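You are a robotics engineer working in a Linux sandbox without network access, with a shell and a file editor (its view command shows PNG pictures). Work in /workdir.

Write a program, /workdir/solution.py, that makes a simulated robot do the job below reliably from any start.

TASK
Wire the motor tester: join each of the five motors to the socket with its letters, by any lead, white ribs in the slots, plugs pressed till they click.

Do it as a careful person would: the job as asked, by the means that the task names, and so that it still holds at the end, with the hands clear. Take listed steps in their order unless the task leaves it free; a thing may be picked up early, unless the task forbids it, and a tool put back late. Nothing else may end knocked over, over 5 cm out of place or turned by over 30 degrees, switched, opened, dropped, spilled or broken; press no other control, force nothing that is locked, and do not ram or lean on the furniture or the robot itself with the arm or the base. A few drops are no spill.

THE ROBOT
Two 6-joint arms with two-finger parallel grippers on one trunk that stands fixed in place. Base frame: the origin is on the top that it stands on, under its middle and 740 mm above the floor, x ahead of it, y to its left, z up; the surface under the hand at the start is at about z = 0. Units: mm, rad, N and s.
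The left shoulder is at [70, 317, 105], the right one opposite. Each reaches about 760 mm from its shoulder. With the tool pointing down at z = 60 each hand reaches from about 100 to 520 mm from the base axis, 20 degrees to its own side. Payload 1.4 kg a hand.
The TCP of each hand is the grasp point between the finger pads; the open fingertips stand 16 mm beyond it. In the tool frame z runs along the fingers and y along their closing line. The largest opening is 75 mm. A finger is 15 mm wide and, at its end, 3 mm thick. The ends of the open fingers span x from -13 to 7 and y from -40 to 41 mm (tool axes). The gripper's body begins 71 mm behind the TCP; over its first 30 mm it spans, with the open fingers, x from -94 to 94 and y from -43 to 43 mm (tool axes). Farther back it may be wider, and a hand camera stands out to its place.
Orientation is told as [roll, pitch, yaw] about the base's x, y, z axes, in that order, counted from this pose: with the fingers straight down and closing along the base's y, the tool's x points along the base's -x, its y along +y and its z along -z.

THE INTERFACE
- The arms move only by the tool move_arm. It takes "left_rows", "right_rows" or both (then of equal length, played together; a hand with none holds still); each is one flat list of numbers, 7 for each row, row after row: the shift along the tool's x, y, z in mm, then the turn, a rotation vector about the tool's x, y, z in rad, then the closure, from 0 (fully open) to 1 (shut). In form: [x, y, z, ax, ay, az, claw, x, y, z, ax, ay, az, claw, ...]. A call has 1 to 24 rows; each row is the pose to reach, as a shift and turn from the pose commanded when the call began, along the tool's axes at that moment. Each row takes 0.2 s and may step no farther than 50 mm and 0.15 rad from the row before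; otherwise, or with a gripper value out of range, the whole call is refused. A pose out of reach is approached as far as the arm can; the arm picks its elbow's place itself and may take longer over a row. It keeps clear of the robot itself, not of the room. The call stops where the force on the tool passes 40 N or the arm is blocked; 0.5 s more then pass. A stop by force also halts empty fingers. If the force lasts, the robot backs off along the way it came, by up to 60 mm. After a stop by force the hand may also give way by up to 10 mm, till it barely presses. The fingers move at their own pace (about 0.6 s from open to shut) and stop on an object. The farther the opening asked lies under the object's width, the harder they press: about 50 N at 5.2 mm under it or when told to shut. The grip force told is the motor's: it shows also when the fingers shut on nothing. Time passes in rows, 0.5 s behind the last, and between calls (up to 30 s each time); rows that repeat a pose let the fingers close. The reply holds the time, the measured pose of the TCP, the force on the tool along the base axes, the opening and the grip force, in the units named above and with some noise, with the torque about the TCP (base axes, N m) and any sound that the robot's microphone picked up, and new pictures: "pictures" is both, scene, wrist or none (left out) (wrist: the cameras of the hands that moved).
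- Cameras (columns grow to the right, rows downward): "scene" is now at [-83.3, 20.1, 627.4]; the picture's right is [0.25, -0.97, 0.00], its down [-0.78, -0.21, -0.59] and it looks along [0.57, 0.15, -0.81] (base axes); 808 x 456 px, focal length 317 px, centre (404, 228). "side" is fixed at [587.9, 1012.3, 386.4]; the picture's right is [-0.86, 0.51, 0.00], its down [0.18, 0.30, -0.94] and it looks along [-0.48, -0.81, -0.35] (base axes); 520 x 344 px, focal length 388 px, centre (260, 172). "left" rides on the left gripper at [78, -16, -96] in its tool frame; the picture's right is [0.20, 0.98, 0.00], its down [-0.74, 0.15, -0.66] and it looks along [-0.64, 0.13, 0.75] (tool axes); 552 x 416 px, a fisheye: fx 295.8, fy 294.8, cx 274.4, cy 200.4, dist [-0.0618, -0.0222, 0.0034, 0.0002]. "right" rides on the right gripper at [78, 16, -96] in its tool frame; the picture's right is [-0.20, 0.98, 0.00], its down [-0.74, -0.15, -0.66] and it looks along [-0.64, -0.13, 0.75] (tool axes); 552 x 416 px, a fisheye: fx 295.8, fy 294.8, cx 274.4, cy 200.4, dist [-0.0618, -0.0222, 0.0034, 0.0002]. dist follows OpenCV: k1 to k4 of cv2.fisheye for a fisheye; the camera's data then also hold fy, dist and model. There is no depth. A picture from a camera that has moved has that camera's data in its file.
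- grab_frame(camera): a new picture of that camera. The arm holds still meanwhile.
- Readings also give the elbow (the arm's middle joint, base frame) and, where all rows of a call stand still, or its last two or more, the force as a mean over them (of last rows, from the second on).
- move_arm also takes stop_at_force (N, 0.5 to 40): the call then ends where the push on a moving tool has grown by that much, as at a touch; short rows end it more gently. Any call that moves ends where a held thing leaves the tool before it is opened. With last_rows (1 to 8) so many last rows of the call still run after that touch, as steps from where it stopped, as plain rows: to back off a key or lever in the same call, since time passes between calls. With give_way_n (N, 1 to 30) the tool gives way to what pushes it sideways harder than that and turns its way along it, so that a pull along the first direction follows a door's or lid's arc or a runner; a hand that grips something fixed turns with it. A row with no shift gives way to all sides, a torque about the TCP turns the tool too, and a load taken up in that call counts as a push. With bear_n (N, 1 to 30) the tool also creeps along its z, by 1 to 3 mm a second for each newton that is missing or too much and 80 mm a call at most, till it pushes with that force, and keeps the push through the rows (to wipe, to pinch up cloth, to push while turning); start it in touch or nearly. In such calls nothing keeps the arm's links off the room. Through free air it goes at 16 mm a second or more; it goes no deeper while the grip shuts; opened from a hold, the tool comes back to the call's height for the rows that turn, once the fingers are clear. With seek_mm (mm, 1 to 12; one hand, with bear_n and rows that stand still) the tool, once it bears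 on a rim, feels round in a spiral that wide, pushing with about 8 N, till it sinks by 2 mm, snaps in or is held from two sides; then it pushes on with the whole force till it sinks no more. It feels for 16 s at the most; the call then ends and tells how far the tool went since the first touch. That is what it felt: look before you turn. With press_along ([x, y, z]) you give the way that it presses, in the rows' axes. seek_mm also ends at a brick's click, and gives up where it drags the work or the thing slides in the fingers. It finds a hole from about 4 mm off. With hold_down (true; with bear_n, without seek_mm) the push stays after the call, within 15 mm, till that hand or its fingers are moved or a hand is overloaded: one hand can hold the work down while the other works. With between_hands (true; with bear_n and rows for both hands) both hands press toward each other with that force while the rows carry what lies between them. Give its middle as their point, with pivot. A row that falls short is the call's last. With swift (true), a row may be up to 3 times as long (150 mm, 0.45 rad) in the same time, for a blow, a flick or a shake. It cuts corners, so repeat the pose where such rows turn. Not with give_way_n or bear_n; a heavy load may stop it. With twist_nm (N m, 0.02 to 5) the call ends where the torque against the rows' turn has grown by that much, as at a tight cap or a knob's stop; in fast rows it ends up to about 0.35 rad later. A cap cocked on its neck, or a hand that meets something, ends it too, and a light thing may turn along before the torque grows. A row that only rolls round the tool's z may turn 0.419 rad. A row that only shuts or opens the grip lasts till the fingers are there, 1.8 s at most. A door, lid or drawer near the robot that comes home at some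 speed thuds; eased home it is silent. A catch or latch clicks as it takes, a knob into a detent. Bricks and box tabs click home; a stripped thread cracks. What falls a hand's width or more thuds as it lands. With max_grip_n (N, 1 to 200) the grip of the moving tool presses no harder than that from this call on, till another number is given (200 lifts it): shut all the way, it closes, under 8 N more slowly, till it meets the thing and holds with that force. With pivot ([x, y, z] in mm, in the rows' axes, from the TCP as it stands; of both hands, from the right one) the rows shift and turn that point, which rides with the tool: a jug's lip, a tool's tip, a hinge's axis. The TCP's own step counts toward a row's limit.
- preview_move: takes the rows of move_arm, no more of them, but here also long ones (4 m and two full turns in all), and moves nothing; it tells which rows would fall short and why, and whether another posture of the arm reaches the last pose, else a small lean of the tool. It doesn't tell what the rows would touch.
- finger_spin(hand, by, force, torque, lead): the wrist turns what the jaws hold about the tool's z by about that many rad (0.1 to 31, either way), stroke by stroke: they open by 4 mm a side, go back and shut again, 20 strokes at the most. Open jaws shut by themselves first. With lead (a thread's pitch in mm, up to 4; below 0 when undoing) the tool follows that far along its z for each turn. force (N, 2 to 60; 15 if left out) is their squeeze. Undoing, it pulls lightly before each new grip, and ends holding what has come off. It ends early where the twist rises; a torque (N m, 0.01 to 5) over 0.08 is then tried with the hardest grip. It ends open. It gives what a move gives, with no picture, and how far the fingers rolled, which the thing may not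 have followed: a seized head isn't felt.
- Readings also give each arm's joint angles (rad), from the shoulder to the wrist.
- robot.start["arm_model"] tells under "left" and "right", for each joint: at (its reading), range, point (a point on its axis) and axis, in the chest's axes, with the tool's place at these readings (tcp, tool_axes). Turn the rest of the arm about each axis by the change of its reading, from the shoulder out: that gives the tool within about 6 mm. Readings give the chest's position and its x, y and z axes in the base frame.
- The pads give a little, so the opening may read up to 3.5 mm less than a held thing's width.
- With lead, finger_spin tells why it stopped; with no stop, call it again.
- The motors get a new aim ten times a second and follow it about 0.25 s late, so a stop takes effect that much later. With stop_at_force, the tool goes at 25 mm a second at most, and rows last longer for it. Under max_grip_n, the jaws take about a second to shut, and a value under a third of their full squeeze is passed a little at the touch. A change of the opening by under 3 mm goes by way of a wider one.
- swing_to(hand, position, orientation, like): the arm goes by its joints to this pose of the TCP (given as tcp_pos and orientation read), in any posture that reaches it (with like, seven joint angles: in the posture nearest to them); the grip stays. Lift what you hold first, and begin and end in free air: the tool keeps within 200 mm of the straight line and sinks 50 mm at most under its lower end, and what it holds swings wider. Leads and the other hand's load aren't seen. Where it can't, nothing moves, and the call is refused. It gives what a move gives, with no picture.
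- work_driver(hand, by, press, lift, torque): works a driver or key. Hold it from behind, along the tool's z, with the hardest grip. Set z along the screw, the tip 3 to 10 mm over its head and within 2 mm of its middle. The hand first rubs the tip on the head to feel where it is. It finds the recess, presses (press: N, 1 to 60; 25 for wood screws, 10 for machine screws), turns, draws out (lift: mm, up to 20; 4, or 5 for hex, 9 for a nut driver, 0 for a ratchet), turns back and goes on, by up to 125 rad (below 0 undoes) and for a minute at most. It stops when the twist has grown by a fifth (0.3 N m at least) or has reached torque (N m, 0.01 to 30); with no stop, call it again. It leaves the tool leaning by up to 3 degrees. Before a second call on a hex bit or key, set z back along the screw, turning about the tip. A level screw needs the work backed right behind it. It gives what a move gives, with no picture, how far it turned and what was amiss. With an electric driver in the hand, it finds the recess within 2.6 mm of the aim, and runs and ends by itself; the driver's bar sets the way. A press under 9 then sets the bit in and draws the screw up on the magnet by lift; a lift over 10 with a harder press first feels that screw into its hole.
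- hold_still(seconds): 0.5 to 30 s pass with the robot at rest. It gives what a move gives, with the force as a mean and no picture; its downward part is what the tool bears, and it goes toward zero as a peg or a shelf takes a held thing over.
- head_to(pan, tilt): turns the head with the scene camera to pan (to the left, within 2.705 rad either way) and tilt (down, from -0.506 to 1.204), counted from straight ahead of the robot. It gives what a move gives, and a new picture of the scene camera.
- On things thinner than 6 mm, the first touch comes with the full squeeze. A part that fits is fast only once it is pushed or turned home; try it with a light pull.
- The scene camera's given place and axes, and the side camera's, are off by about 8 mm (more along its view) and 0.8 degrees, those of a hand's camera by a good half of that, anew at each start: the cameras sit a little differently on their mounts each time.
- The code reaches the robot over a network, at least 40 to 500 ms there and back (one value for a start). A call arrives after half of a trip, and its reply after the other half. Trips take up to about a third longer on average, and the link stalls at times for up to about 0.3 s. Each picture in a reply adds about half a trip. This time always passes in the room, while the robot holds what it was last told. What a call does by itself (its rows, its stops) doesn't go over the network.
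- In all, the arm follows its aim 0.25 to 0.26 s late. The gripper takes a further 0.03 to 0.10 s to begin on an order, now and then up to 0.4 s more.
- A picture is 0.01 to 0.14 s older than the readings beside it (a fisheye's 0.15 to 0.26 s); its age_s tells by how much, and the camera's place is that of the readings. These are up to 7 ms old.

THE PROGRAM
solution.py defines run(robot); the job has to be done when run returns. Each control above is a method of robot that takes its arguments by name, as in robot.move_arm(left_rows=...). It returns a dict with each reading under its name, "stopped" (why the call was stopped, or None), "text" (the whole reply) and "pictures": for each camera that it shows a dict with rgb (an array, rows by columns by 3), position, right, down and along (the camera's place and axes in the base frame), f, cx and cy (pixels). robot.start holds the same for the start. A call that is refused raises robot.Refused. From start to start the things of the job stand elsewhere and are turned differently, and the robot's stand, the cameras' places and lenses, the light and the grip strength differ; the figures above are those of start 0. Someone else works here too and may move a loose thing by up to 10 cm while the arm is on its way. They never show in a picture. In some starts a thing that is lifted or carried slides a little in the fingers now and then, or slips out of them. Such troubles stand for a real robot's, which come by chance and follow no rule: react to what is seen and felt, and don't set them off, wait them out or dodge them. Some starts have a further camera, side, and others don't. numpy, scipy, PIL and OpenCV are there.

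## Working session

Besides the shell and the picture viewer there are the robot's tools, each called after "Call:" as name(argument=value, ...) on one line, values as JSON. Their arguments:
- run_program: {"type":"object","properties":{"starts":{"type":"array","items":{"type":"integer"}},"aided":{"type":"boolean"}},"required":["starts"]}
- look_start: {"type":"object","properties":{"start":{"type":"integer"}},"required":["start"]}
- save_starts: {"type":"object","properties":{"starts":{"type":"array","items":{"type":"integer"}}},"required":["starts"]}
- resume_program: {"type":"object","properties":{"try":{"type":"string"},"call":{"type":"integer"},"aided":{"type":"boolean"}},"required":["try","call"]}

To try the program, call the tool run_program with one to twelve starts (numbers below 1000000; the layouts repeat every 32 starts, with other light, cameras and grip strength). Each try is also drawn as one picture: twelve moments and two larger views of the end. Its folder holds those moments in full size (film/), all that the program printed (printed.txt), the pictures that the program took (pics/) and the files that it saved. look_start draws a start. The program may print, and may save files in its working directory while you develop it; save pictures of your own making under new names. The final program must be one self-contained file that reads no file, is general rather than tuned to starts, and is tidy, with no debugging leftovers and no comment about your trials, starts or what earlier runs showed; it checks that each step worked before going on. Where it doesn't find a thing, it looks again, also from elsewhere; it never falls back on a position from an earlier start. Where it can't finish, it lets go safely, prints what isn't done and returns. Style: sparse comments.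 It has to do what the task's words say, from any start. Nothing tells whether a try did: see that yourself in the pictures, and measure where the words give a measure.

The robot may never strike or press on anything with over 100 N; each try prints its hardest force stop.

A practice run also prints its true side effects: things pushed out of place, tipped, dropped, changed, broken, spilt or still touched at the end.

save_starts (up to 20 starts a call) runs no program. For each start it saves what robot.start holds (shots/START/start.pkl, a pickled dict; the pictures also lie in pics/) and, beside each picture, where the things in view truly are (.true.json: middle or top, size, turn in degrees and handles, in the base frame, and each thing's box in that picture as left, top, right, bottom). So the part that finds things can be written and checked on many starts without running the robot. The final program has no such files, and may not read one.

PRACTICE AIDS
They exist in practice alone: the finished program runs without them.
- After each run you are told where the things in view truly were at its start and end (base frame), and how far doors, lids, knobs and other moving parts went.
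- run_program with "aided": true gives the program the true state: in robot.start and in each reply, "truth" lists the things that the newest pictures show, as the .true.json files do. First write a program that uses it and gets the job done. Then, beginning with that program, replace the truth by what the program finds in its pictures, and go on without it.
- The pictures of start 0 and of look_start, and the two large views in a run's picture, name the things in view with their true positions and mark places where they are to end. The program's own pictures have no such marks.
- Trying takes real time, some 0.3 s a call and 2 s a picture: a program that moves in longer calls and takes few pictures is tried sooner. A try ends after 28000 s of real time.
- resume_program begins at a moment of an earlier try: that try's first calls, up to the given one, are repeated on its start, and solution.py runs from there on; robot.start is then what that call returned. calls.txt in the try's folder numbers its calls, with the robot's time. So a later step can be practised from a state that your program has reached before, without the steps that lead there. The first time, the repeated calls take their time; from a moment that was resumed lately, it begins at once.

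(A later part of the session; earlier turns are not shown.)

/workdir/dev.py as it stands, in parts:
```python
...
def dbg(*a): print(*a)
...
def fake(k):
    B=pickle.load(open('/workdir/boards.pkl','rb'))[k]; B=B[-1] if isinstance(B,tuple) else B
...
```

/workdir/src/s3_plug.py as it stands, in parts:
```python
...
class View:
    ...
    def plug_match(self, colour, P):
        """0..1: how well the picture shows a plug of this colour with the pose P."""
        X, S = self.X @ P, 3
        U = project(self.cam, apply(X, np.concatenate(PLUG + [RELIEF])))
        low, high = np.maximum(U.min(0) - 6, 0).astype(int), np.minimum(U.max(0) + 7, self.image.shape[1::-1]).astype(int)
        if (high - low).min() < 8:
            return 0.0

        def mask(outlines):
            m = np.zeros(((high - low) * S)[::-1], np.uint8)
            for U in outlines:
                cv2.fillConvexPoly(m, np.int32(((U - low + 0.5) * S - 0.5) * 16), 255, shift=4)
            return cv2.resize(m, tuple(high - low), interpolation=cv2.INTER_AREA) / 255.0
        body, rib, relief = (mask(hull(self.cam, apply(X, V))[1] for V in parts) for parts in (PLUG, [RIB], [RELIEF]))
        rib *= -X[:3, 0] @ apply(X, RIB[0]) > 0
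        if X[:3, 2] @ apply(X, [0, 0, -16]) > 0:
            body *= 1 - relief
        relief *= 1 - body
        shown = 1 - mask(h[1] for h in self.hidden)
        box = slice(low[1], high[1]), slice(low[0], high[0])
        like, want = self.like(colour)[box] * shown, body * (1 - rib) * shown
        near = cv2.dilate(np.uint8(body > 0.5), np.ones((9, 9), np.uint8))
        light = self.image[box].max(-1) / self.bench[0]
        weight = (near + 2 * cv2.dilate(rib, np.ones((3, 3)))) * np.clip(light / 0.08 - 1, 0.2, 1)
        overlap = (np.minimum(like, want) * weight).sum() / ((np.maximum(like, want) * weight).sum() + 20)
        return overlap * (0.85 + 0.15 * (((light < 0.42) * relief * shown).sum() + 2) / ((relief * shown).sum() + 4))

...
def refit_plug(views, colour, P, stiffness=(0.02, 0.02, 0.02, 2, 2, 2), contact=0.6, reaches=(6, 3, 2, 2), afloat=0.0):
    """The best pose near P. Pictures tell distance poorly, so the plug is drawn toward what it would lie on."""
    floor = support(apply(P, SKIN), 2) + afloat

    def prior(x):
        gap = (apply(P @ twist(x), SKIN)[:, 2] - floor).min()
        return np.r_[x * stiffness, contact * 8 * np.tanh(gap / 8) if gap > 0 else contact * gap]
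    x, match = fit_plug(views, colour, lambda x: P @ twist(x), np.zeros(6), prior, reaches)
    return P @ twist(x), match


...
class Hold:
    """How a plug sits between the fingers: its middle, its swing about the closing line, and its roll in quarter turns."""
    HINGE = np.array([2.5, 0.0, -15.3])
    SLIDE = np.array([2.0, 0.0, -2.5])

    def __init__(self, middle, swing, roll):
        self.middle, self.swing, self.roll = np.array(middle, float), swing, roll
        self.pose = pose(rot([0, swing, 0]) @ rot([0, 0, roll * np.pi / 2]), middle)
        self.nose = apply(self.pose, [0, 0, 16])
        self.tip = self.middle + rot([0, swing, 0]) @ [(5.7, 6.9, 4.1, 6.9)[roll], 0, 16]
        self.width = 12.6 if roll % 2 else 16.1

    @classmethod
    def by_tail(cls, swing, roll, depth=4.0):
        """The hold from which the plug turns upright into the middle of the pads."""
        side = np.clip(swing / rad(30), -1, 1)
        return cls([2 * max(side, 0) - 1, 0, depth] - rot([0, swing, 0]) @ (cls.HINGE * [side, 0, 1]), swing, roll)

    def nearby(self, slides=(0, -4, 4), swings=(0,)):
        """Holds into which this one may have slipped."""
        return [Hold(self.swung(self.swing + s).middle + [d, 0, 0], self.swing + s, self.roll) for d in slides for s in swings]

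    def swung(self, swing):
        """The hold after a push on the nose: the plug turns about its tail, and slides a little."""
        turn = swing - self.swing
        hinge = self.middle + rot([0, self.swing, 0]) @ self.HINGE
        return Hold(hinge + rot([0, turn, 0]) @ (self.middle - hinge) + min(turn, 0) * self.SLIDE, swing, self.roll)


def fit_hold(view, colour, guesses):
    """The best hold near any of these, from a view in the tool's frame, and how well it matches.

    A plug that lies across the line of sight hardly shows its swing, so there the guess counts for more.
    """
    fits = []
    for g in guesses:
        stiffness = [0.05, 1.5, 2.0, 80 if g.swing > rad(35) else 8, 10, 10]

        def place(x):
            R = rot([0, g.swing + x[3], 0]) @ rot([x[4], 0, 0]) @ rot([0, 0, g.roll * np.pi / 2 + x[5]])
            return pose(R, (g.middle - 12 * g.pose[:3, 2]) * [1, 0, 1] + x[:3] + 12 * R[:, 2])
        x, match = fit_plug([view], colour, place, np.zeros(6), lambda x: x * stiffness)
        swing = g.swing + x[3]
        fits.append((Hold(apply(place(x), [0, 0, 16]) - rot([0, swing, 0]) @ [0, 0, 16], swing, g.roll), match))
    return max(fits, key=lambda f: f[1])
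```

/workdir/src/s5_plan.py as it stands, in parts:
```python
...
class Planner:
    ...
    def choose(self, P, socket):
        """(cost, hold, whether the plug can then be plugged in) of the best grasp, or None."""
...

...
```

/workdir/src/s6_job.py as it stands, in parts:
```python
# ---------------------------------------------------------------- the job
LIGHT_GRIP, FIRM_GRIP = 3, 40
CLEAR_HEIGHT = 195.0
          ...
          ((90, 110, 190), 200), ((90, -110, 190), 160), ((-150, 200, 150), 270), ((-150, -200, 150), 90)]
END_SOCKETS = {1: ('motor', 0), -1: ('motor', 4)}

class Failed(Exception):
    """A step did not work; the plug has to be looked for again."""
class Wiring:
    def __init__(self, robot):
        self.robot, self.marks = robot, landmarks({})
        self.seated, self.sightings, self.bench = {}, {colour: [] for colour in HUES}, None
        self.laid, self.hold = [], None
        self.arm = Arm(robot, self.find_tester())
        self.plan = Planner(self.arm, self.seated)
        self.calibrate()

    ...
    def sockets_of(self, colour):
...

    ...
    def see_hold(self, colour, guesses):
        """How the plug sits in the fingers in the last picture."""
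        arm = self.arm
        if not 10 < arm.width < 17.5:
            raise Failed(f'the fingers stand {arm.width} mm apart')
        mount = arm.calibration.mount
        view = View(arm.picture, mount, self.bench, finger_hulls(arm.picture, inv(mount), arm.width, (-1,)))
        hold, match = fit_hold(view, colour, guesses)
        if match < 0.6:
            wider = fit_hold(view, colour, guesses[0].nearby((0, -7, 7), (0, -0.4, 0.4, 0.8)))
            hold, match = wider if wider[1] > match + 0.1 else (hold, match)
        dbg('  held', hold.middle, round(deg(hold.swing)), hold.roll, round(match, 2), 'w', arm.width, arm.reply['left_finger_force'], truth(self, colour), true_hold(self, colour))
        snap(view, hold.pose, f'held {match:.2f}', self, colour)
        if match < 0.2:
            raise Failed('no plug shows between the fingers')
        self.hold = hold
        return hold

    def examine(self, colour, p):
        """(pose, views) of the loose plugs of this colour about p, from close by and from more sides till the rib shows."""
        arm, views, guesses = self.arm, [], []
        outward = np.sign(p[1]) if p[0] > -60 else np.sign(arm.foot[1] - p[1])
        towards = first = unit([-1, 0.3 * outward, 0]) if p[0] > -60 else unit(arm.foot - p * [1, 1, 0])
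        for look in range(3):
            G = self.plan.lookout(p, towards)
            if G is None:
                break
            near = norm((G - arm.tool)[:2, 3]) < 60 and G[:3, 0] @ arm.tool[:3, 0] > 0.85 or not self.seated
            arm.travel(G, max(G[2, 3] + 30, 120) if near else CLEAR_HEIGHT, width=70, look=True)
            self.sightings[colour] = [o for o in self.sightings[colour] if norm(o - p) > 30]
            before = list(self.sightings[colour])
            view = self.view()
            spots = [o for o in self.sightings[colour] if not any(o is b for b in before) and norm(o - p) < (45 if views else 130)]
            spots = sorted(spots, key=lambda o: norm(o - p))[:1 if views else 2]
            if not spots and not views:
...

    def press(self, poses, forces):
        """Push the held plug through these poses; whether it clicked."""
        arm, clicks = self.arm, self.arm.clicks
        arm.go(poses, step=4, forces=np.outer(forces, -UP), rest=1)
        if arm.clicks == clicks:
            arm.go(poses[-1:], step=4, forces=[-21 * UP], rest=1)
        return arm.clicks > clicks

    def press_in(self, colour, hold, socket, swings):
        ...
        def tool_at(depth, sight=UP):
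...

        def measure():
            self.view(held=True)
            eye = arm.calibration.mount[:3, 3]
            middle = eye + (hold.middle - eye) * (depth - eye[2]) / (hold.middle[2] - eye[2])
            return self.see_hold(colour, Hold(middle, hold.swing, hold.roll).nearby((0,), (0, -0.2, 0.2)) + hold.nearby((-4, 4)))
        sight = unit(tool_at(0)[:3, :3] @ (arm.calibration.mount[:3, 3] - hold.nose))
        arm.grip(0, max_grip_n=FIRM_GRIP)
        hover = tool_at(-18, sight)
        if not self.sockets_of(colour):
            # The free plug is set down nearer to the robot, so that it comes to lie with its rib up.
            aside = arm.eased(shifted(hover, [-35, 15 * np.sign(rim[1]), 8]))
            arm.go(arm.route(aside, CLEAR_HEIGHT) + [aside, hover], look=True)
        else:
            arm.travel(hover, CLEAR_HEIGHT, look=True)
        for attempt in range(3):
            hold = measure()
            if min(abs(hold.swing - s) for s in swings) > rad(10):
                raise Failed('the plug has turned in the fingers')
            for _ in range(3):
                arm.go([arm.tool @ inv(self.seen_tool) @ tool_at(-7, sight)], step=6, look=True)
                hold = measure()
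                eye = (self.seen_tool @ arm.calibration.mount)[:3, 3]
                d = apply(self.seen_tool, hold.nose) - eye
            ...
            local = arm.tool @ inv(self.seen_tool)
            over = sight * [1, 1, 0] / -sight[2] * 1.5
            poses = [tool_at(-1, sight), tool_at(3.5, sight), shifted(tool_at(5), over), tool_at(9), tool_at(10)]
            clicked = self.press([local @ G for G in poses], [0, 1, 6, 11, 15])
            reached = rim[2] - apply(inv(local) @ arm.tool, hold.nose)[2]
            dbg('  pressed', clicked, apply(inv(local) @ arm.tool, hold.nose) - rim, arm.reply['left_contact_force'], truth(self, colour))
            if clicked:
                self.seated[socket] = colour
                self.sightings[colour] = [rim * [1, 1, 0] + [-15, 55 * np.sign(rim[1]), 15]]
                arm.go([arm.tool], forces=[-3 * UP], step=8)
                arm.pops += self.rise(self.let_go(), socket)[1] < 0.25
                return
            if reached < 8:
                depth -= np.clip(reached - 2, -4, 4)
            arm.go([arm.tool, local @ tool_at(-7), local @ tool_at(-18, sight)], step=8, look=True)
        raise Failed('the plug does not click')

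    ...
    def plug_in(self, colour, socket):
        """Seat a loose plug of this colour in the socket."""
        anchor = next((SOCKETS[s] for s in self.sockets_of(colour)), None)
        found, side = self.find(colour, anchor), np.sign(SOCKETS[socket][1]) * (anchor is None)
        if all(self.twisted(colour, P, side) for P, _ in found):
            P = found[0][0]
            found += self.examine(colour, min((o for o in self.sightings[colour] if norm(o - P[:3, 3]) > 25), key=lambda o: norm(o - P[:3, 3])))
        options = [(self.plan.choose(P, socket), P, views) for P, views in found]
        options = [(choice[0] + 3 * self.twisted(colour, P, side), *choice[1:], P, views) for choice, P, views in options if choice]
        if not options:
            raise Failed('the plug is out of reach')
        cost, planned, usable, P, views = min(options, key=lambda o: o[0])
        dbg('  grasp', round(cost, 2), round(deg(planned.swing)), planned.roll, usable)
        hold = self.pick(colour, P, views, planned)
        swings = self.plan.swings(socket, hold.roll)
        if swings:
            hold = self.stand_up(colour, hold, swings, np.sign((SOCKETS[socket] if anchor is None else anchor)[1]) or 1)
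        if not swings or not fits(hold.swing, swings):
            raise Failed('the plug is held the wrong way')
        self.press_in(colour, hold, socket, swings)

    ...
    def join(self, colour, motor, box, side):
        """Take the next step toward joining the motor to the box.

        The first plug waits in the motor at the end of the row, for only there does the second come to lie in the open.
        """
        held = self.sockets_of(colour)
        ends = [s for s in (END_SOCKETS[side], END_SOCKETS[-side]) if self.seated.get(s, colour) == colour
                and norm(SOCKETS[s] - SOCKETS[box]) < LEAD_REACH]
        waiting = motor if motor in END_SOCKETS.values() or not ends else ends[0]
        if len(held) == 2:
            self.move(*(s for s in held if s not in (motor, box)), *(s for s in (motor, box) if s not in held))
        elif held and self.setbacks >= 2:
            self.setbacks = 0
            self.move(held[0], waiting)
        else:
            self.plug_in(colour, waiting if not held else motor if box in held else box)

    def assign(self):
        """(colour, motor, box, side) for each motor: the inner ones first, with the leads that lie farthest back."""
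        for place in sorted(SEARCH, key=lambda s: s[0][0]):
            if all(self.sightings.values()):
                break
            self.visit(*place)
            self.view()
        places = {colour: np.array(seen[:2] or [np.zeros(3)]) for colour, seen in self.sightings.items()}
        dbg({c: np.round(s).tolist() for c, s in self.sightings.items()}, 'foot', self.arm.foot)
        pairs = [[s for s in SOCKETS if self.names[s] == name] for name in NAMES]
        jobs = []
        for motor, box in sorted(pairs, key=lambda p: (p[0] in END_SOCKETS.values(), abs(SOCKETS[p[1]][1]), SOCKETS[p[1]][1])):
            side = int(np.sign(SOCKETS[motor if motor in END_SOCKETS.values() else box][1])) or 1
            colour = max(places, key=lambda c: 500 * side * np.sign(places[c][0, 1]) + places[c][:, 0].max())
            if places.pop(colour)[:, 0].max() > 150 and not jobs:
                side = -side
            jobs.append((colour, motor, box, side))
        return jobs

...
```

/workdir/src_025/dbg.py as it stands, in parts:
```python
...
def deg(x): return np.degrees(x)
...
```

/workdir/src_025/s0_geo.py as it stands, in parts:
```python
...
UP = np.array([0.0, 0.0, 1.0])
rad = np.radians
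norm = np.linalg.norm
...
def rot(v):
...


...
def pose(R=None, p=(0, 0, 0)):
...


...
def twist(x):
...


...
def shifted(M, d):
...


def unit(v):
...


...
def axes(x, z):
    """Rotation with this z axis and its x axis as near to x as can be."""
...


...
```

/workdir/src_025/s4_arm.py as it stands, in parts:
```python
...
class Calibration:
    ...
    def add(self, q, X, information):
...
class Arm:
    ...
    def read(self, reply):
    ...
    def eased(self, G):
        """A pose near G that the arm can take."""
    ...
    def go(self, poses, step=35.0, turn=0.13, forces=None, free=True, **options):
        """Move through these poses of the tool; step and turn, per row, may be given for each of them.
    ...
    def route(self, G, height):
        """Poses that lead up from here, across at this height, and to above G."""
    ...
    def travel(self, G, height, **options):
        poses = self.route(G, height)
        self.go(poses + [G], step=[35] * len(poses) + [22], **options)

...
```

```bash
cd /workdir && sed -n 262,290p src/s6_job.py; cat x_land.py; cat lg2.py; cat lp.sh; cat t22.py; cat dev.py
```

```text
            arm.travel(shifted(start, 3 * UP - 10 * inward), 0 if attempt else CLEAR_HEIGHT)
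            arm.go([start, poses[0]], step=[5, 8], forces=[inward, push * inward], rest=1)
            dbg('  first', push, (arm.tool - poses[0])[:3, 3], truth(self, colour), true_hold(self, colour))
            if (poses[0] - arm.tool)[:3, 3] @ inward > 3:
                push *= 1.5
                arm.go(poses[:1], step=8, forces=[push * inward], rest=1)
                dbg('  push', push, (arm.tool - poses[0])[:3, 3], truth(self, colour))
            arm.go(poses[1:], step=12, turn=0.1, forces=[0.8 * push * inward] * len(poses[1:]), rest=1)
            dbg('  wall', 0, (arm.tool - poses[-1])[:3, 3], deg(rotvec(poses[-1][:3, :3].T @ arm.tool[:3, :3])), truth(self, colour))
            away = shifted(poses[-1], -8 * inward)
            arm.go([away, arm.eased(shifted(away, 30 * UP))], step=20, look=True)
            hold = self.see_hold(colour, expected.nearby((0, -4, 3), (0, 0.15, -0.15)))
        return hold

    def lay_down(self, colour, hold, anchor):
        arm = self.arm
        avoid = [p for c, places in self.sightings.items() if c != colour for p in places[:2]] + self.laid[-3:]
        G = self.plan.resting_place(hold, anchor, avoid)
        if G is None:
            raise Failed('no place to lay the plug')
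        dbg('  lay', G[:3, 3], G[:3, 0])
        arm.travel(shifted(G, 12 * UP), CLEAR_HEIGHT)
        arm.go([G], step=6, free=False)
        self.laid.append(apply(G, hold.middle))
        self.sightings[colour].insert(0, self.laid[-1])
        self.let_go()

    def let_go(self):
        arm, self.hold = self.arm, None
def run(robot):
    job = Wiring(robot); arm=job.arm
    try:
        key=int(abs(robot.start['left_tcp_pos'][0]*10+robot.start['right_tcp_pos'][1]*10))
        global LIGHT_GRIP
        LIGHT_GRIP=[3,7,5][key%3]; colour=['green','orange','blue','yellow'][key//3%4]
        side=1 if colour in('green','blue','red') else -1; socket=END_SOCKETS[side]
        dbg('==',colour,LIGHT_GRIP,[],'t',arm.reply['clock'],'call',ncall()); print(colour,LIGHT_GRIP)
        def press_in(colour,hold,socket,swings):
            arm.grip(0,max_grip_n=FIRM_GRIP); rim=SOCKETS[socket]
            R = SOCKET_AXES @ Hold(hold.middle, np.clip(hold.swing, min(swings), max(swings)), hold.roll).pose[:3, :3].T
            G=pose(R,rim+3*UP-R@hold.nose)
            for k,(dx,dy,z) in enumerate([(0,0,120),(-45,40,150),(-100,40,130)]):
                via=arm.eased(shifted(G,[dx,dy*side,z-G[2,3]+15])); top=arm.eased(shifted(via,(310-via[2,3])*UP))
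                arm.go([arm.eased(shifted(arm.tool,(200-arm.tool[2,3])*UP)),top],step=45,turn=.14,rest=3)
                arm.go([via,shifted(G,[0,0,16]),G],step=[25,20,10],look=True)
                v=job.view(held=True); T=truths(job,colour); 
                snap(v,pose(None,max(T,key=lambda t:norm(t[0]-rim-16*UP))[0]),f'land{k}',job,colour)
                if len(T)<2: arm.reply=dict(arm.reply,truth=robot.grab_frame(camera='scene')['truth'])
                dbg('  land',k,truth(job,colour),arm.reply['clock'])
        job.press_in=press_in
        job.plug_in(colour,socket)
    except TimeUp: pass
    except Exception: import traceback; dbg(traceback.format_exc()); print('CRASH')
import sys,re
# very condensed log: lg2.py RUN START [from-time] [to-time]
L=open(f'/workdir/runs/{sys.argv[1]}_start{sys.argv[2]}/log.txt').read().split('\n'); t0=float(sys.argv[3]) if len(sys.argv)>3 else 0; t1=float(sys.argv[4]) if len(sys.argv)>4 else 1e9
def sq(s):
    s=re.sub(r'np\.float\d+','',s); s=re.sub(r' +',' ',s); s=s.replace('[ ','[').replace('. ',' ').replace('.]',']').replace(' ]',']'); s=re.sub(r'([ \[(-])0\.',r'\1.',s); return s.strip()
def vec(s): return [float(x) for x in re.search(r'\[([^\]]*)\]',s).group(1).replace(',',' ').split()]
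def nearest(l,p):
    T=re.findall(r'<\[([^\]]*)\] (y\S+ t\d+)>',l)
    if not T: return ''
    c,r=min(T,key=lambda t:sum((float(a)-b)**2 for a,b in zip(t[0].split(),p))); return '<'+' '.join(f'{float(a):.0f}' for a in c.split())+' '+r+'>'
strip=lambda l: re.sub(r' ?<[^>]*>','',l)
t=0; out=''; last=[0,0,0]; prev=''
for l in L:
    w=l.split()
    if not w or w[0] in('go','fix','cal','fingers') or l[0]=='{': continue
    k=w[0]; s=''
    if k=='==':
        t=float(re.search(r' t (\S+)',l).group(1)); s='\n'+sq(l).replace("('motor', ",'m').replace("('box', ",'b').replace("'",'').replace(')','').replace('(','').replace(',','')
    elif k=='snap': s=f'#{w[1]}' if prev in('plug',) or low else ''
    elif k in('plug','near'):
        last=vec(l); m=float(re.findall(r'\] (-?\d\.\d+)',strip(l))[0]); low=m<.7
        if k=='plug': V=re.findall(r'\[[^\]]*\]',l); s=f' | P[{last[0]:.0f} {last[1]:.0f} {last[2]:.0f}]n'+sq(V[1])+'r'+sq(V[2])+f'{m:.2f}'[1:]+nearest(l,last)
        else: s=f' n{m:.2f}'.replace('0.','.')
    elif k=='down':
        e=vec(l); s=f' down[{e[0]:.0f} {e[1]:.0f} {e[2]:.0f}]s'+re.search(r'\] (-?\d+) axis',l).group(1)+nearest(l,last)
    elif k=='held':
        e=vec(l); r=strip(l).split(']')[1].split(); low=float(r[2])<.7; T=re.search(r'T\[([^\]]*)\]',l); T=[float(x) for x in T.group(1).split()] if T else None
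        s=f' H{e[0]:.0f},{e[2]:.0f}s{r[0]}'+(f'r{r[1]}' if r[1]!='0' else '')+(f' m{r[2]}' if low else '')+(f' F{float(r[5]):.0f}' if prev in('down','stalled','wall') else '')+(f'(T{T[0]:.0f},{T[2]:.0f})' if T and prev!='miss' else '')
        if prev=='miss' or (prev=='held' and not low and not pv): s=''
    elif k=='pivot': e=vec(l); s=f' | piv[{e[0]:.0f} {e[1]:.0f}]g'+w[w.index('goal')+1]; last=e
    elif k=='push': s=' +'
    elif k=='wall': e=vec(l); s=f' wall[{e[0]:.0f} {e[1]:.0f} {e[2]:.0f}]'+nearest(l,last).split('y')[-1]
    elif k=='miss': e=vec(l); s=f' m({e[0]:.1f},{e[1]:.1f})'
    elif k=='pressed': e=vec(l); s=f' {"OK" if w[1]=="True" else "NO"}[{e[0]:.0f} {e[1]:.0f} {e[2]:.0f}]'
    elif k=='rise': r=strip(l); e=vec(r); m=float(r.split(']')[1]); low=m<.5; s=f' rise{e[2]:.0f}/{m:.2f}'
    elif k=='HEARD': s=' '+w[1].upper() if w[1]!='snap' else ''
    elif k=='grasp': s=f' | G{w[1]} s{w[2]}r{w[3]}'+('' if w[4]=='True' else ' unusable')
    else: s=' '+sq(strip(l))[:150]
    pv=k=='pivot' or (k in('snap','fix') and 'pv' in dir() and pv and prev!='held')
    if k not in('snap','HEARD'): prev=k
    if t0<=t<=t1: out+=s
print(out)
for s in "${@:2}"; do echo -n "$s: "; python3 lg2.py $1 $s | grep -o 'down.*' | sed 's/ land.*//; s/<[^>]*>//' | cut -c1-200;  grep land runs/$1_start$s/log.txt | python3 -c "
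import sys,re
for l in sys.stdin:
    T=re.findall(r'<\[([^\]]*)\] (y\S+ t\d+)>',l); T.sort(key=lambda t:float(t[0].split()[2]))
    print('   <'+' '.join(f'{float(a):.0f}' for a in T[0][0].split())+' '+T[0][1]+'>',T[-1][1].split()[1],end=' ')
print()"; done
from dev import *
seen=set()
for k in range(32):
    arm,plan,B=fake(k); O=tuple((np.round((B[:2,3]-[297,270])/50)*50+[297,270]).astype(int))
    if O in seen: continue
    seen.add(O); out=[]
    for side in (1,-1):
        n=np.array([0,-side,0.]); ok=[]
        for lean in range(-40,41,2):
            R=leaning(n,rad(lean)); G=pose(R,np.array([63,side*161.3,43])-R@[6.5,0,16])
            if arm.reaches(G,0.02): ok.append(lean)
        out.append((min(ok),max(ok)))
    sw={s:(lambda w:(int(round(deg(min(w)))),int(round(deg(max(w))))) if w else None)(plan.swings(s,0)) for s in SOCKETS}
    print(k,O,out,'motor',[sw['motor',i] for i in range(5)],'box',[sw['box',i] for i in range(5)])
    for r in (1,3,2):
        sw={s:(lambda w:(int(round(deg(min(w)))),int(round(deg(max(w))))) if w else None)(plan.swings(s,r)) for s in SOCKETS}
        print('     r',r,'motor',[sw['motor',i] for i in (0,4)],'box',[sw['box',i] for i in range(5)])
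import glob,json,pickle,sys,time
for f in sorted(glob.glob('/workdir/src/s[0-9]*.py'))+['/workdir/src/dbg.py']: exec(compile(open(f).read(),f,'exec'))
def load(p):
    p=p.replace('.png','')
    c=json.load(open(p+'.json')); c['rgb']=cv2.cvtColor(cv2.imread(p+'.png'),cv2.COLOR_BGR2RGB); return c
def mosaic(ims,n,out='/workdir/v/a.png'):
    h=max(i.shape[0] for i in ims); w=max(i.shape[1] for i in ims); M=np.zeros(((len(ims)+n-1)//n*h,n*w,3),np.uint8)
    for k,i in enumerate(ims):
        if i.ndim==2: i=cv2.cvtColor(i,cv2.COLOR_GRAY2BGR)
        M[k//n*h:k//n*h+i.shape[0],k%n*w:k%n*w+i.shape[1]]=i
    cv2.imwrite(out,M)
def draw(v,P,r=45,s=4,text='',parts=None):
    m=v.pixels(P[:3,3]).round().astype(int); im=cv2.copyMakeBorder(v.cam['rgb'][...,::-1],r,r,r,r,0); m=np.clip(m,0,np.array(v.cam['rgb'].shape[1::-1])-1)
    t=cv2.resize(im[m[1]:m[1]+2*r,m[0]:m[0]+2*r],None,fx=s,fy=s,interpolation=cv2.INTER_CUBIC); X=v.X@P
    for V in parts or PLUG+[RELIEF]+[RIB]*int(-X[:3,0]@X[:3,3]>0):
        h=hull(v.cam,apply(X,V)); cv2.polylines(t,[np.int32(((h[1]-m+r+.5)*s-.5)*16)],True,(0,255,255),1,cv2.LINE_AA,4)
    cv2.putText(t,text,(3,14),0,.5,(255,255,255),1); return t
def dbg(*a): print(*a)
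class Fake:
    class Refused(Exception): pass
    def __init__(s,k): s.start=pickle.load(open(f'/workdir/shots/{k}/start.pkl','rb'))
    def swing_to(s,**a): return s.start
def fake(k):
    B=pickle.load(open('/workdir/boards.pkl','rb'))[k]; B=B[-1] if isinstance(B,tuple) else B
    arm=Arm(Fake(k),B); return arm,Planner(arm,{}),B
def true_plugs(k,B):
    out={}
    for f in glob.glob(f'/workdir/shots/{k}/pics/*.true.json'):
        for t in json.load(open(f))['things']:
            if t['name'].endswith('lead plug'):
                y=rad(t['yaw']); out[(t['name'].split()[0],tuple(t['centre']))]=inv(B)@pose(axes(UP,[np.sin(y),-np.cos(y),0]),np.array(t['centre'])+[0,0,.3])
    return out
def mkview(d,C=None):
    cam=dict(d['cam'],rgb=cv2.imdecode(d['png'],1)); return View(cam,d['C'] if C is None else C,d['bench'],d['hidden'])
def perr(P,T):
    c,yaw,tilt=min(T,key=lambda t:norm(t[0]-P[:3,3])); w=-P[:3,1]; y=rad(yaw)
    return P[:3,3]-c, deg(np.arccos(-P[2,2]))-tilt, deg(np.arcsin(np.clip(w@[-np.sin(y),np.cos(y),0],-1,1))), w@[np.cos(y),np.sin(y),0]
def records(run,start):
    out=[]; f=open(f'/workdir/runs/{run}_start{start}/views.pkl','rb')
    while True:
        try: out.append(pickle.load(f))
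        except EOFError: break
    pics=sorted(glob.glob(f'/workdir/runs/{run}_start{start}/pics/*_left.json')); pos=np.array([json.load(open(p))['position'] for p in pics])
    B=pickle.load(open('/workdir/boards.pkl','rb'))[start%32]; B=B[-1] if isinstance(B,tuple) else B
    O=np.r_[np.round((B[:2,3]-[297,270])/50)*50+[297,270],0]
    for d in out:
        k=np.argmin(norm(pos-d['cam']['position'],axis=1)); d['pic']=pics[k][:-5]+'.png'
        tj=pics[k][:-5]+'.true.json'
        d['O']=O
    return out
def rview(d,C=None):
    cam=dict(d['cam'],rgb=cv2.cvtColor(cv2.imread(d['pic']),cv2.COLOR_BGR2RGB)); return View(cam,d['C'] if C is None else C,d['bench'],d['hidden'])
```

```bash
cd /workdir; ls; ls tries 2>/dev/null | tail -20
```

```text
b.sh
ba.pkl
ba.py
ba2.pkl
ba2.py
boards.pkl
d023.pkl
dev.py
fitfinger.py
fitplug.py
fix023.pkl
full.py
lg.sh
lg2.py
lp.sh
mk.sh
mk023.py
obs.pkl
obs023.pkl
pics
recs.pkl
runs
shots
show.py
snaps.py
solution.py
src
src_024
src_025
start0
t1.py
t10.py
t11.py
t12.py
t13.py
t14.py
t15.py
t16.py
t17.py
t18.py
t19.py
t2.py
t20.py
t21.py
t22.py
t23.py
t24.py
t25.py
t26.py
t27.py
t28.py
t3.py
t4.py
t5.py
t6.py
t7.py
t8.py
t9.py
util.py
v
x_land.py
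```

View /workdir/start0/pics/000_scene.png

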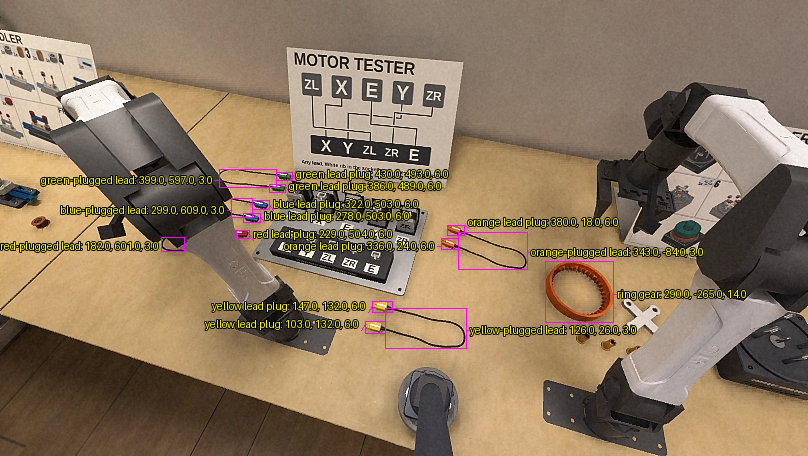

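```bash
cd /workdir && python3 t22.py | cut -c1-260; ls runs | tail -40
```

```text
0 (np.int64(297), np.int64(270)) [(-40, 34), (-40, 24)] motor [(-4, 24), (-8, 24), (-8, 24), (-4, 24), (-4, 24)] box [(-20, 24), (-20, 12), (-20, 16), (-20, 24), (-20, 24)]
     r 1 motor [(-20, 24), (-24, 4)] box [(-24, 24), (-24, 24), (-24, 24), (-24, 16), (-24, 0)]
     r 3 motor [(-24, 20), (-12, 24)] box [(-24, 16), (-24, 24), (-24, 24), (-24, 24), (-24, 24)]
     r 2 motor [None, None] box [None, None, None, None, None]
2 (np.int64(297), np.int64(170)) [(-40, 40), (-40, 4)] motor [(-8, 24), (-8, 24), (-4, 24), (-4, 24), (4, 24)] box [(-24, 16), (-24, 24), (-24, 24), (-20, 24), (-20, 24)]
     r 1 motor [(-24, 24), None] box [(-24, 24), (-24, 12), (-24, -4), (-24, -24), None]
     r 3 motor [(-24, 24), (4, 24)] box [(-24, 24), (-24, 24), (-24, 24), (-20, 24), (-16, 24)]
     r 2 motor [None, None] box [None, None, None, (-24, -20), (-24, -12)]
3 (np.int64(247), np.int64(270)) [(-40, 38), (-40, 30)] motor [(-12, 24), (-12, 24), (-12, 24), (-12, 24), (-12, 24)] box [(-24, 4), (-24, -12), (-24, -8), (-24, 16), (-24, 24)]
     r 1 motor [(-20, 24), (-24, 0)] box [(-24, 24), (-24, 24), (-24, 24), (-24, 12), (-24, -4)]
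     r 3 motor [(-24, 8), (-16, 24)] box [(-24, 4), (-24, 20), (-24, 24), (-24, 24), (-24, 24)]
     r 2 motor [None, None] box [None, None, None, None, (-24, -12)]
5 (np.int64(247), np.int64(320)) [(-40, 28), (-40, 40)] motor [(-8, 24), (-12, 24), (-12, 24), (-12, 24), (-12, 24)] box [(-24, 24), (-24, 4), (-24, -8), (-24, -8), (-24, 20)]
     r 1 motor [(-16, 24), (-24, 12)] box [(-24, 24), (-24, 24), (-24, 24), (-24, 24), (-24, 12)]
     r 3 motor [(-24, -4), (-24, 24)] box [(-24, -8), (-24, 8), (-24, 20), (-24, 24), (-24, 24)]
     r 2 motor [None, None] box [(-24, -12), None, None, None, None]
6 (np.int64(297), np.int64(320)) [(-40, 24), (-40, 34)] motor [(-4, 24), (-8, 24), (-8, 24), (-8, 24), (-8, 24)] box [(-24, 24), (-24, 20), (-24, 8), (-24, 12), (-24, 24)]
     r 1 motor [(-12, 24), (-24, 16)] box [(-24, 24), (-24, 24), (-24, 24), (-24, 24), (-24, 16)]
     r 3 motor [(-24, 4), (-20, 24)] box [(-24, 0), (-24, 16), (-24, 24), (-24, 24), (-24, 24)]
     r 2 motor [None, None] box [None, None, None, None, None]
10 (np.int64(297), np.int64(220)) [(-40, 40), (-40, 12)] motor [(-4, 24), (-4, 24), (-4, 24), (-4, 24), (0, 24)] box [(-20, 16), (-20, 24), (-20, 24), (-20, 24), (-20, 24)]
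     r 1 motor [(-24, 24), (-24, -16)] box [(-24, 24), (-24, 24), (-24, 12), (-24, 0), (-24, -20)]
     r 3 motor [(-24, 24), (0, 24)] box [(-24, 24), (-24, 24), (-24, 24), (-24, 24), (-20, 24)]
     r 2 motor [None, None] box [None, None, None, None, None]
14 (np.int64(247), np.int64(220)) [(-40, 40), (-40, 20)] motor [(-12, 24), (-12, 24), (-12, 24), (-12, 24), (-8, 24)] box [(-24, -12), (-24, -4), (-24, 24), (-24, 24), (-24, 24)]
     r 1 motor [(-24, 24), (-24, -24)] box [(-24, 24), (-24, 20), (-24, 8), (-24, -8), None]
     r 3 motor [(-24, 24), (-8, 24)] box [(-24, 24), (-24, 24), (-24, 24), (-24, 24), (-24, 24)]
     r 2 motor [None, None] box [None, None, None, (-24, -12), (-24, -4)]
018_start0
019_start0
020_start0
021_start0
022_start0
023_start0
024_start0
024_start1
024_start14
024_start22
024_start3
024_start9
025_start0
025_start1
025_start14
025_start22
025_start26
025_start3
025_start5
025_start9
026_start0
026_start1
026_start10
026_start14
026_start17
026_start2
026_start27
026_start3
026_start30
026_start5
026_start8
026_start9
027_start0
027_start10
027_start14
027_start17
027_start2
027_start3
027_start5
027_start8
```

```bash
cd /workdir && cp -r src src_027 && python3 - <<'EOF'
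import re
def sub(f,a,b,n=1):
    s=open(f).read(); assert s.count(a)>=1,(f,a); assert n!=1 or s.count(a)==1,(f,a,s.count(a)); open(f,'w').write(s.replace(a,b))
P='src/s3_plug.py'; J='src/s6_job.py'; A='src/s4_arm.py'; L='src/s5_plan.py'
sub(P,"""    HINGE = np.array([2.5, 0.0, -15.3])
    SLIDE""","""    HINGES = np.array([[2.5, 0.0, -15.3], [4.2, 0.0, -15.3]] * 2)
    SLIDE""")
sub(P,"(cls.HINGE * [side, 0, 1])","(cls.HINGES[roll] * [side, 0, 1])")
sub(P,"@ self.HINGE\n","@ self.HINGES[self.roll]\n")
sub(P,"""    return max(fits, key=lambda f: f[1])
""","""    return max(fits, key=lambda f: f[1] - 0.25 * abs(f[0].swing - guesses[0].swing))
""")
sub(P,"""        light = self.image[box].max(-1) / self.bench[0]
        weight = (near + 2 * cv2.dilate(rib, np.ones((3, 3)))) * np.clip(light / 0.08 - 1, 0.2, 1)
""","""        light = self.image[box].max(-1) / self.bench[0]
        cable = (light < 0.4) & (like < 0.5)
        weight = (near + 2 * cv2.dilate(rib, np.ones((3, 3)))) * np.minimum(np.clip(light / 0.08 - 1, 0.2, 1), 1 - 0.5 * cable)
""")
sub(P,"""    return P @ twist(x), match
""","""    P = P @ twist(x)
    return P, match - 0.4 * max(0, P[2, 2] - 0.25)
""")
sub(J,"LIGHT_GRIP, FIRM_GRIP = 3, 40","LIGHT_GRIP, FIRM_GRIP = 5, 40")
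sub(J,"""            hold, match = wider if wider[1] > match + 0.1 else (hold, match)
""","""            hold, match = wider if wider[1] > match + 0.12 else (hold if match > 0.45 else guesses[0], match)
""")
sub(J,"""        towards = first = unit([-1, 0.3 * outward, 0]) if p[0] > -60 else unit(arm.foot - p * [1, 1, 0])
""","""        towards = first = unit([-1, 0.3 * outward, 0]) if p[0] > -60 else unit(arm.foot - p * [1, 1, 0])
        if self.sockets_of(colour) and abs(p[1]) > 140:
            outward = -np.sign(p[1])
            towards = first = unit([-0.6, -outward, 0])
""")
sub(J,"""        if not self.sockets_of(colour):
            # The free plug is set down nearer to the robot, so that it comes to lie with its rib up.
            aside = arm.eased(shifted(hover, [-35, 15 * np.sign(rim[1]), 8]))
            arm.go(arm.route(aside, CLEAR_HEIGHT) + [aside, hover], look=True)
        else:
            arm.travel(hover, CLEAR_HEIGHT, look=True)
""","""        if self.sockets_of(colour):
            arm.travel(hover, CLEAR_HEIGHT, look=True)
        else:
            self.trail(colour, tool_at(0), rim, hover)
""")
sub(J,"""                self.sightings[colour] = [rim * [1, 1, 0] + [-15, 55 * np.sign(rim[1]), 15]]
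""","")
sub(J,"""    def press(self, poses, forces):""","""    def trail(self, colour, G, rim, hover):
        \"\"\"Lift the held plug till its lead hangs free, and come down so that the other plug is laid beside the tester.\"\"\"
        arm, side = self.arm, np.sign(rim[1]) or 1
        others = [p for c, places in self.sightings.items() if c != colour for p in places[:2]]
        spots = [np.array([x, side * y, 8.0]) for x in LANDINGS[0] for y in LANDINGS[1]]
        spot = max(spots, key=lambda s: min([norm(s - o) for o in others] + [60]) - norm(s[:2] - spots[0][:2]) / 10
                   - 15 * sum(norm(s - o) < 5 for o in self.landed.setdefault(colour, [])))
        self.landed[colour].append(spot)
        self.sightings[colour] = [spot]
        via = arm.eased(pose(G[:3, :3], [*(G[:3, 3] - rim + spot - [7, side * 23, 0])[:2], 145]))
        dbg('  throw', spot, via[:3, 3])
        arm.go([arm.eased(shifted(M, (z - M[2, 3]) * UP)) for M, z in ((arm.tool, 200), (via, 310))], step=45, turn=0.14, rest=3)
        arm.go([via, shifted(hover, 8 * UP), hover], step=[25, 20, 10], look=True)

    def press(self, poses, forces):""")
sub(J,"END_SOCKETS = {","LANDINGS = ((-55, -80, -105), (205, 225))\nEND_SOCKETS = {")
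sub(J,"self.laid, self.hold = [], None","self.laid, self.landed, self.hold = [], {}, None")
sub(J,"choice[0] + 3 * self.twisted","choice[0] + 1.5 * self.twisted")
sub(J,'''the inner ones first, with the leads that lie farthest back."""''','''the inner ones first, with the leads that lie where room is needed."""''')
sub(J,"""            colour = max(places, key=lambda c: 500 * side * np.sign(places[c][0, 1]) + places[c][:, 0].max())
            if places.pop(colour)[:, 0].max() > 150 and not jobs:
                side = -side
            jobs.append""","""            colour = min(places, key=lambda c: norm(places[c][:, :2] - [LANDINGS[0][0], side * LANDINGS[1][0]], axis=1).min())
            del places[colour]
            jobs.append""")
sub(J,"""        held = self.sockets_of(colour)
        ends""","""        held = self.sockets_of(colour)
        if any(self.seated.get(s, colour) != colour for s in (motor, box)):
            raise Failed('another lead is in the way')
        ends""")
sub(A,"""        self.go(poses + [G], step=[35] * len(poses) + [22], **options)""","""        self.go(poses + [G], step=[45] * len(poses) + [25], turn=0.14, **options)""")
EOF
cat > t29.py <<'EOF'
from dev import *
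seen=set()
for k in range(32):
    arm,plan,B=fake(k); O=tuple(int(v) for v in (np.round((B[:2,3]-[297,270])/50)*50+[297,270]))
    if O in seen: continue
    seen.add(O); print(k,O)
    for side,socks in ((1,(1,0,2)),(-1,(4,3))):
        plan.seated.clear(); plan.seated[END_SOCKETS[side]]='red'
        out=[]
        for x in (-30,-55,-80,-105):
            for y in (205,225):
                o=''
                for yaw in (-25,0,25):
                    P=pose(rot([0,0,rad(yaw)*side])@axes(np.array([0,side,0.]),[-1,0,0]),[x,side*y,8.05])
                    c=plan.choose(P,('box',socks[0])); o+=f'{c[0]:.1f}s{deg(c[1].swing):.0f}' + ('' if c[2] else 'X')+' ' if c else '-- '
                out.append(f'{x},{y}: '+o)
        print('   ',side,'| '.join(out))
EOF
time python3 t29.py
```

```text
0 (297, 270)
    1 -30,205: 6.1s-110X 1.5s95 0.5s70 | -30,225: 2.6s100 0.6s70 0.5s70 | -55,205: 1.5s100 1.5s100 0.5s70 | -55,225: 1.2s100 0.6s70 0.5s70 | -80,205: 0.8s95 0.9s100 0.5s70 | -80,225: 0.7s90 0.6s70 0.5s70 | -105,205: 0.6s80 0.7s85 0.5s70 | -105,225: 0.6s80 0.5s70 0.5s70 
    -1 -30,205: 6.4s-110X 1.5s95 0.5s70 | -30,225: 2.6s100 0.6s70 0.5s75 | -55,205: 1.5s100 1.5s100 0.5s70 | -55,225: 1.2s100 0.6s70 0.5s70 | -80,205: 0.8s95 0.9s100 0.5s70 | -80,225: 0.7s90 0.6s70 0.5s70 | -105,205: 0.6s80 0.7s85 0.5s70 | -105,225: 0.6s80 0.5s70 0.5s70 
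2 (297, 170)
    1 -30,205: -- 1.5s95 0.5s70 | -30,225: 2.6s100 0.6s70 0.5s70 | -55,205: 1.5s100 1.5s100 0.5s70 | -55,225: 1.2s100 0.6s70 0.5s70 | -80,205: 0.8s95 0.9s100 0.5s70 | -80,225: 0.7s90 0.6s70 0.5s70 | -105,205: 0.6s80 0.7s85 0.5s70 | -105,225: 0.6s80 0.5s70 0.5s70 
    -1 -30,205: 6.4s-110X 1.5s95 0.7s85 | -30,225: 2.6s100 0.7s80 0.7s85 | -55,205: 1.5s100 1.5s100 0.6s80 | -55,225: 1.2s100 0.6s75 0.7s85 | -80,205: 0.8s95 0.9s100 0.6s80 | -80,225: 0.7s90 0.6s70 0.6s80 | -105,205: 0.6s80 0.7s85 0.5s75 | -105,225: 0.6s80 0.5s70 0.6s80 
3 (247, 270)
    1 -30,205: 6.0s-70X 1.5s95 0.5s70 | -30,225: 2.6s100 0.6s70 0.5s70 | -55,205: 1.5s100 1.5s100 0.5s70 | -55,225: 1.2s100 0.6s70 0.5s70 | -80,205: 0.8s95 0.9s100 0.5s70 | -80,225: 0.7s90 0.6s70 0.5s70 | -105,205: 0.6s80 0.7s85 0.5s70 | -105,225: 0.6s80 0.5s70 0.5s70 
    -1 -30,205: 6.4s-110X 1.5s95 0.5s70 | -30,225: 2.6s100 0.6s70 0.5s70 | -55,205: 1.5s100 1.5s100 0.5s70 | -55,225: 1.2s100 0.6s70 0.5s70 | -80,205: 0.8s95 0.9s100 0.5s70 | -80,225: 0.7s90 0.6s70 0.5s70 | -105,205: 0.6s80 0.7s85 0.5s70 | -105,225: 0.6s80 0.5s70 0.5s70 
5 (247, 320)
    1 -30,205: 6.0s-70X 1.5s95 0.5s70 | -30,225: 2.6s100 0.6s70 0.5s70 | -55,205: 1.5s100 1.5s100 0.5s70 | -55,225: 1.2s100 0.6s70 0.5s70 | -80,205: 0.8s95 0.9s100 0.5s70 | -80,225: 0.7s90 0.6s70 0.5s70 | -105,205: 0.6s80 0.7s85 0.5s70 | -105,225: 0.6s80 0.5s70 0.5s70 
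    -1 -30,205: 6.4s-110X 1.5s95 0.5s70 | -30,225: 2.6s100 0.6s70 0.5s70 | -55,205: 1.5s100 1.5s100 0.5s70 | -55,225: 1.2s100 0.6s70 0.5s70 | -80,205: 0.8s95 0.9s100 0.5s70 | -80,225: 0.7s90 0.6s70 0.5s70 | -105,205: 0.6s80 0.7s85 0.5s70 | -105,225: 0.6s80 0.5s70 0.5s70 
6 (297, 320)
    1 -30,205: 6.0s-70X 1.5s95 0.5s70 | -30,225: 2.6s100 0.6s70 0.5s75 | -55,205: 1.5s100 1.5s100 0.5s70 | -55,225: 1.2s100 0.6s70 0.5s70 | -80,205: 0.8s95 0.9s100 0.5s70 | -80,225: 0.7s90 0.6s70 0.5s70 | -105,205: 0.6s80 0.7s85 0.5s70 | -105,225: 0.6s80 0.5s70 0.5s70 
    -1 -30,205: 6.4s-110X 1.5s95 0.5s70 | -30,225: 2.6s100 0.6s70 0.5s70 | -55,205: 1.5s100 1.5s100 0.5s70 | -55,225: 1.2s100 0.6s70 0.5s70 | -80,205: 0.8s95 0.9s100 0.5s70 | -80,225: 0.7s90 0.6s70 0.5s70 | -105,205: 0.6s80 0.7s85 0.5s70 | -105,225: 0.6s80 0.5s70 0.5s70 
10 (297, 220)
    1 -30,205: 6.1s-110X 1.5s95 0.5s70 | -30,225: 2.6s100 0.6s70 0.5s70 | -55,205: 1.5s100 1.5s100 0.5s70 | -55,225: 1.2s100 0.6s70 0.5s70 | -80,205: 0.8s95 0.9s100 0.5s70 | -80,225: 0.7s90 0.6s70 0.5s70 | -105,205: 0.6s80 0.7s85 0.5s70 | -105,225: 0.6s80 0.5s70 0.5s70 
    -1 -30,205: 6.4s-110X 1.5s95 0.6s80 | -30,225: 2.6s100 0.6s75 0.6s80 | -55,205: 1.5s100 1.5s100 0.5s75 | -55,225: 1.2s100 0.6s70 0.6s80 | -80,205: 0.8s95 0.9s100 0.5s75 | -80,225: 0.7s90 0.6s70 0.5s75 | -105,205: 0.6s80 0.7s85 0.5s70 | -105,225: 0.6s80 0.5s70 0.5s75 
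14 (247, 220)
    1 -30,205: 6.1s-110X 1.5s95 0.5s70 | -30,225: 2.6s100 0.6s70 0.5s70 | -55,205: 1.5s100 1.5s100 0.5s70 | -55,225: 1.2s100 0.6s70 0.5s70 | -80,205: 0.8s95 0.9s100 0.5s70 | -80,225: 0.7s90 0.6s70 0.5s70 | -105,205: 0.6s80 0.7s85 0.5s70 | -105,225: 0.6s80 0.5s70 0.5s70 
    -1 -30,205: 6.4s-110X 1.5s95 0.5s70 | -30,225: 2.6s100 0.6s70 0.5s75 | -55,205: 1.5s100 1.5s100 0.5s70 | -55,225: 1.2s100 0.6s70 0.5s70 | -80,205: 0.8s95 0.9s100 0.5s70 | -80,225: 0.7s90 0.6s70 0.5s70 | -105,205: 0.6s80 0.7s85 0.5s70 | -105,225: 0.6s80 0.5s70 0.5s70 
real	0m54.428s
user	0m53.857s
sys	0m0.086s
```

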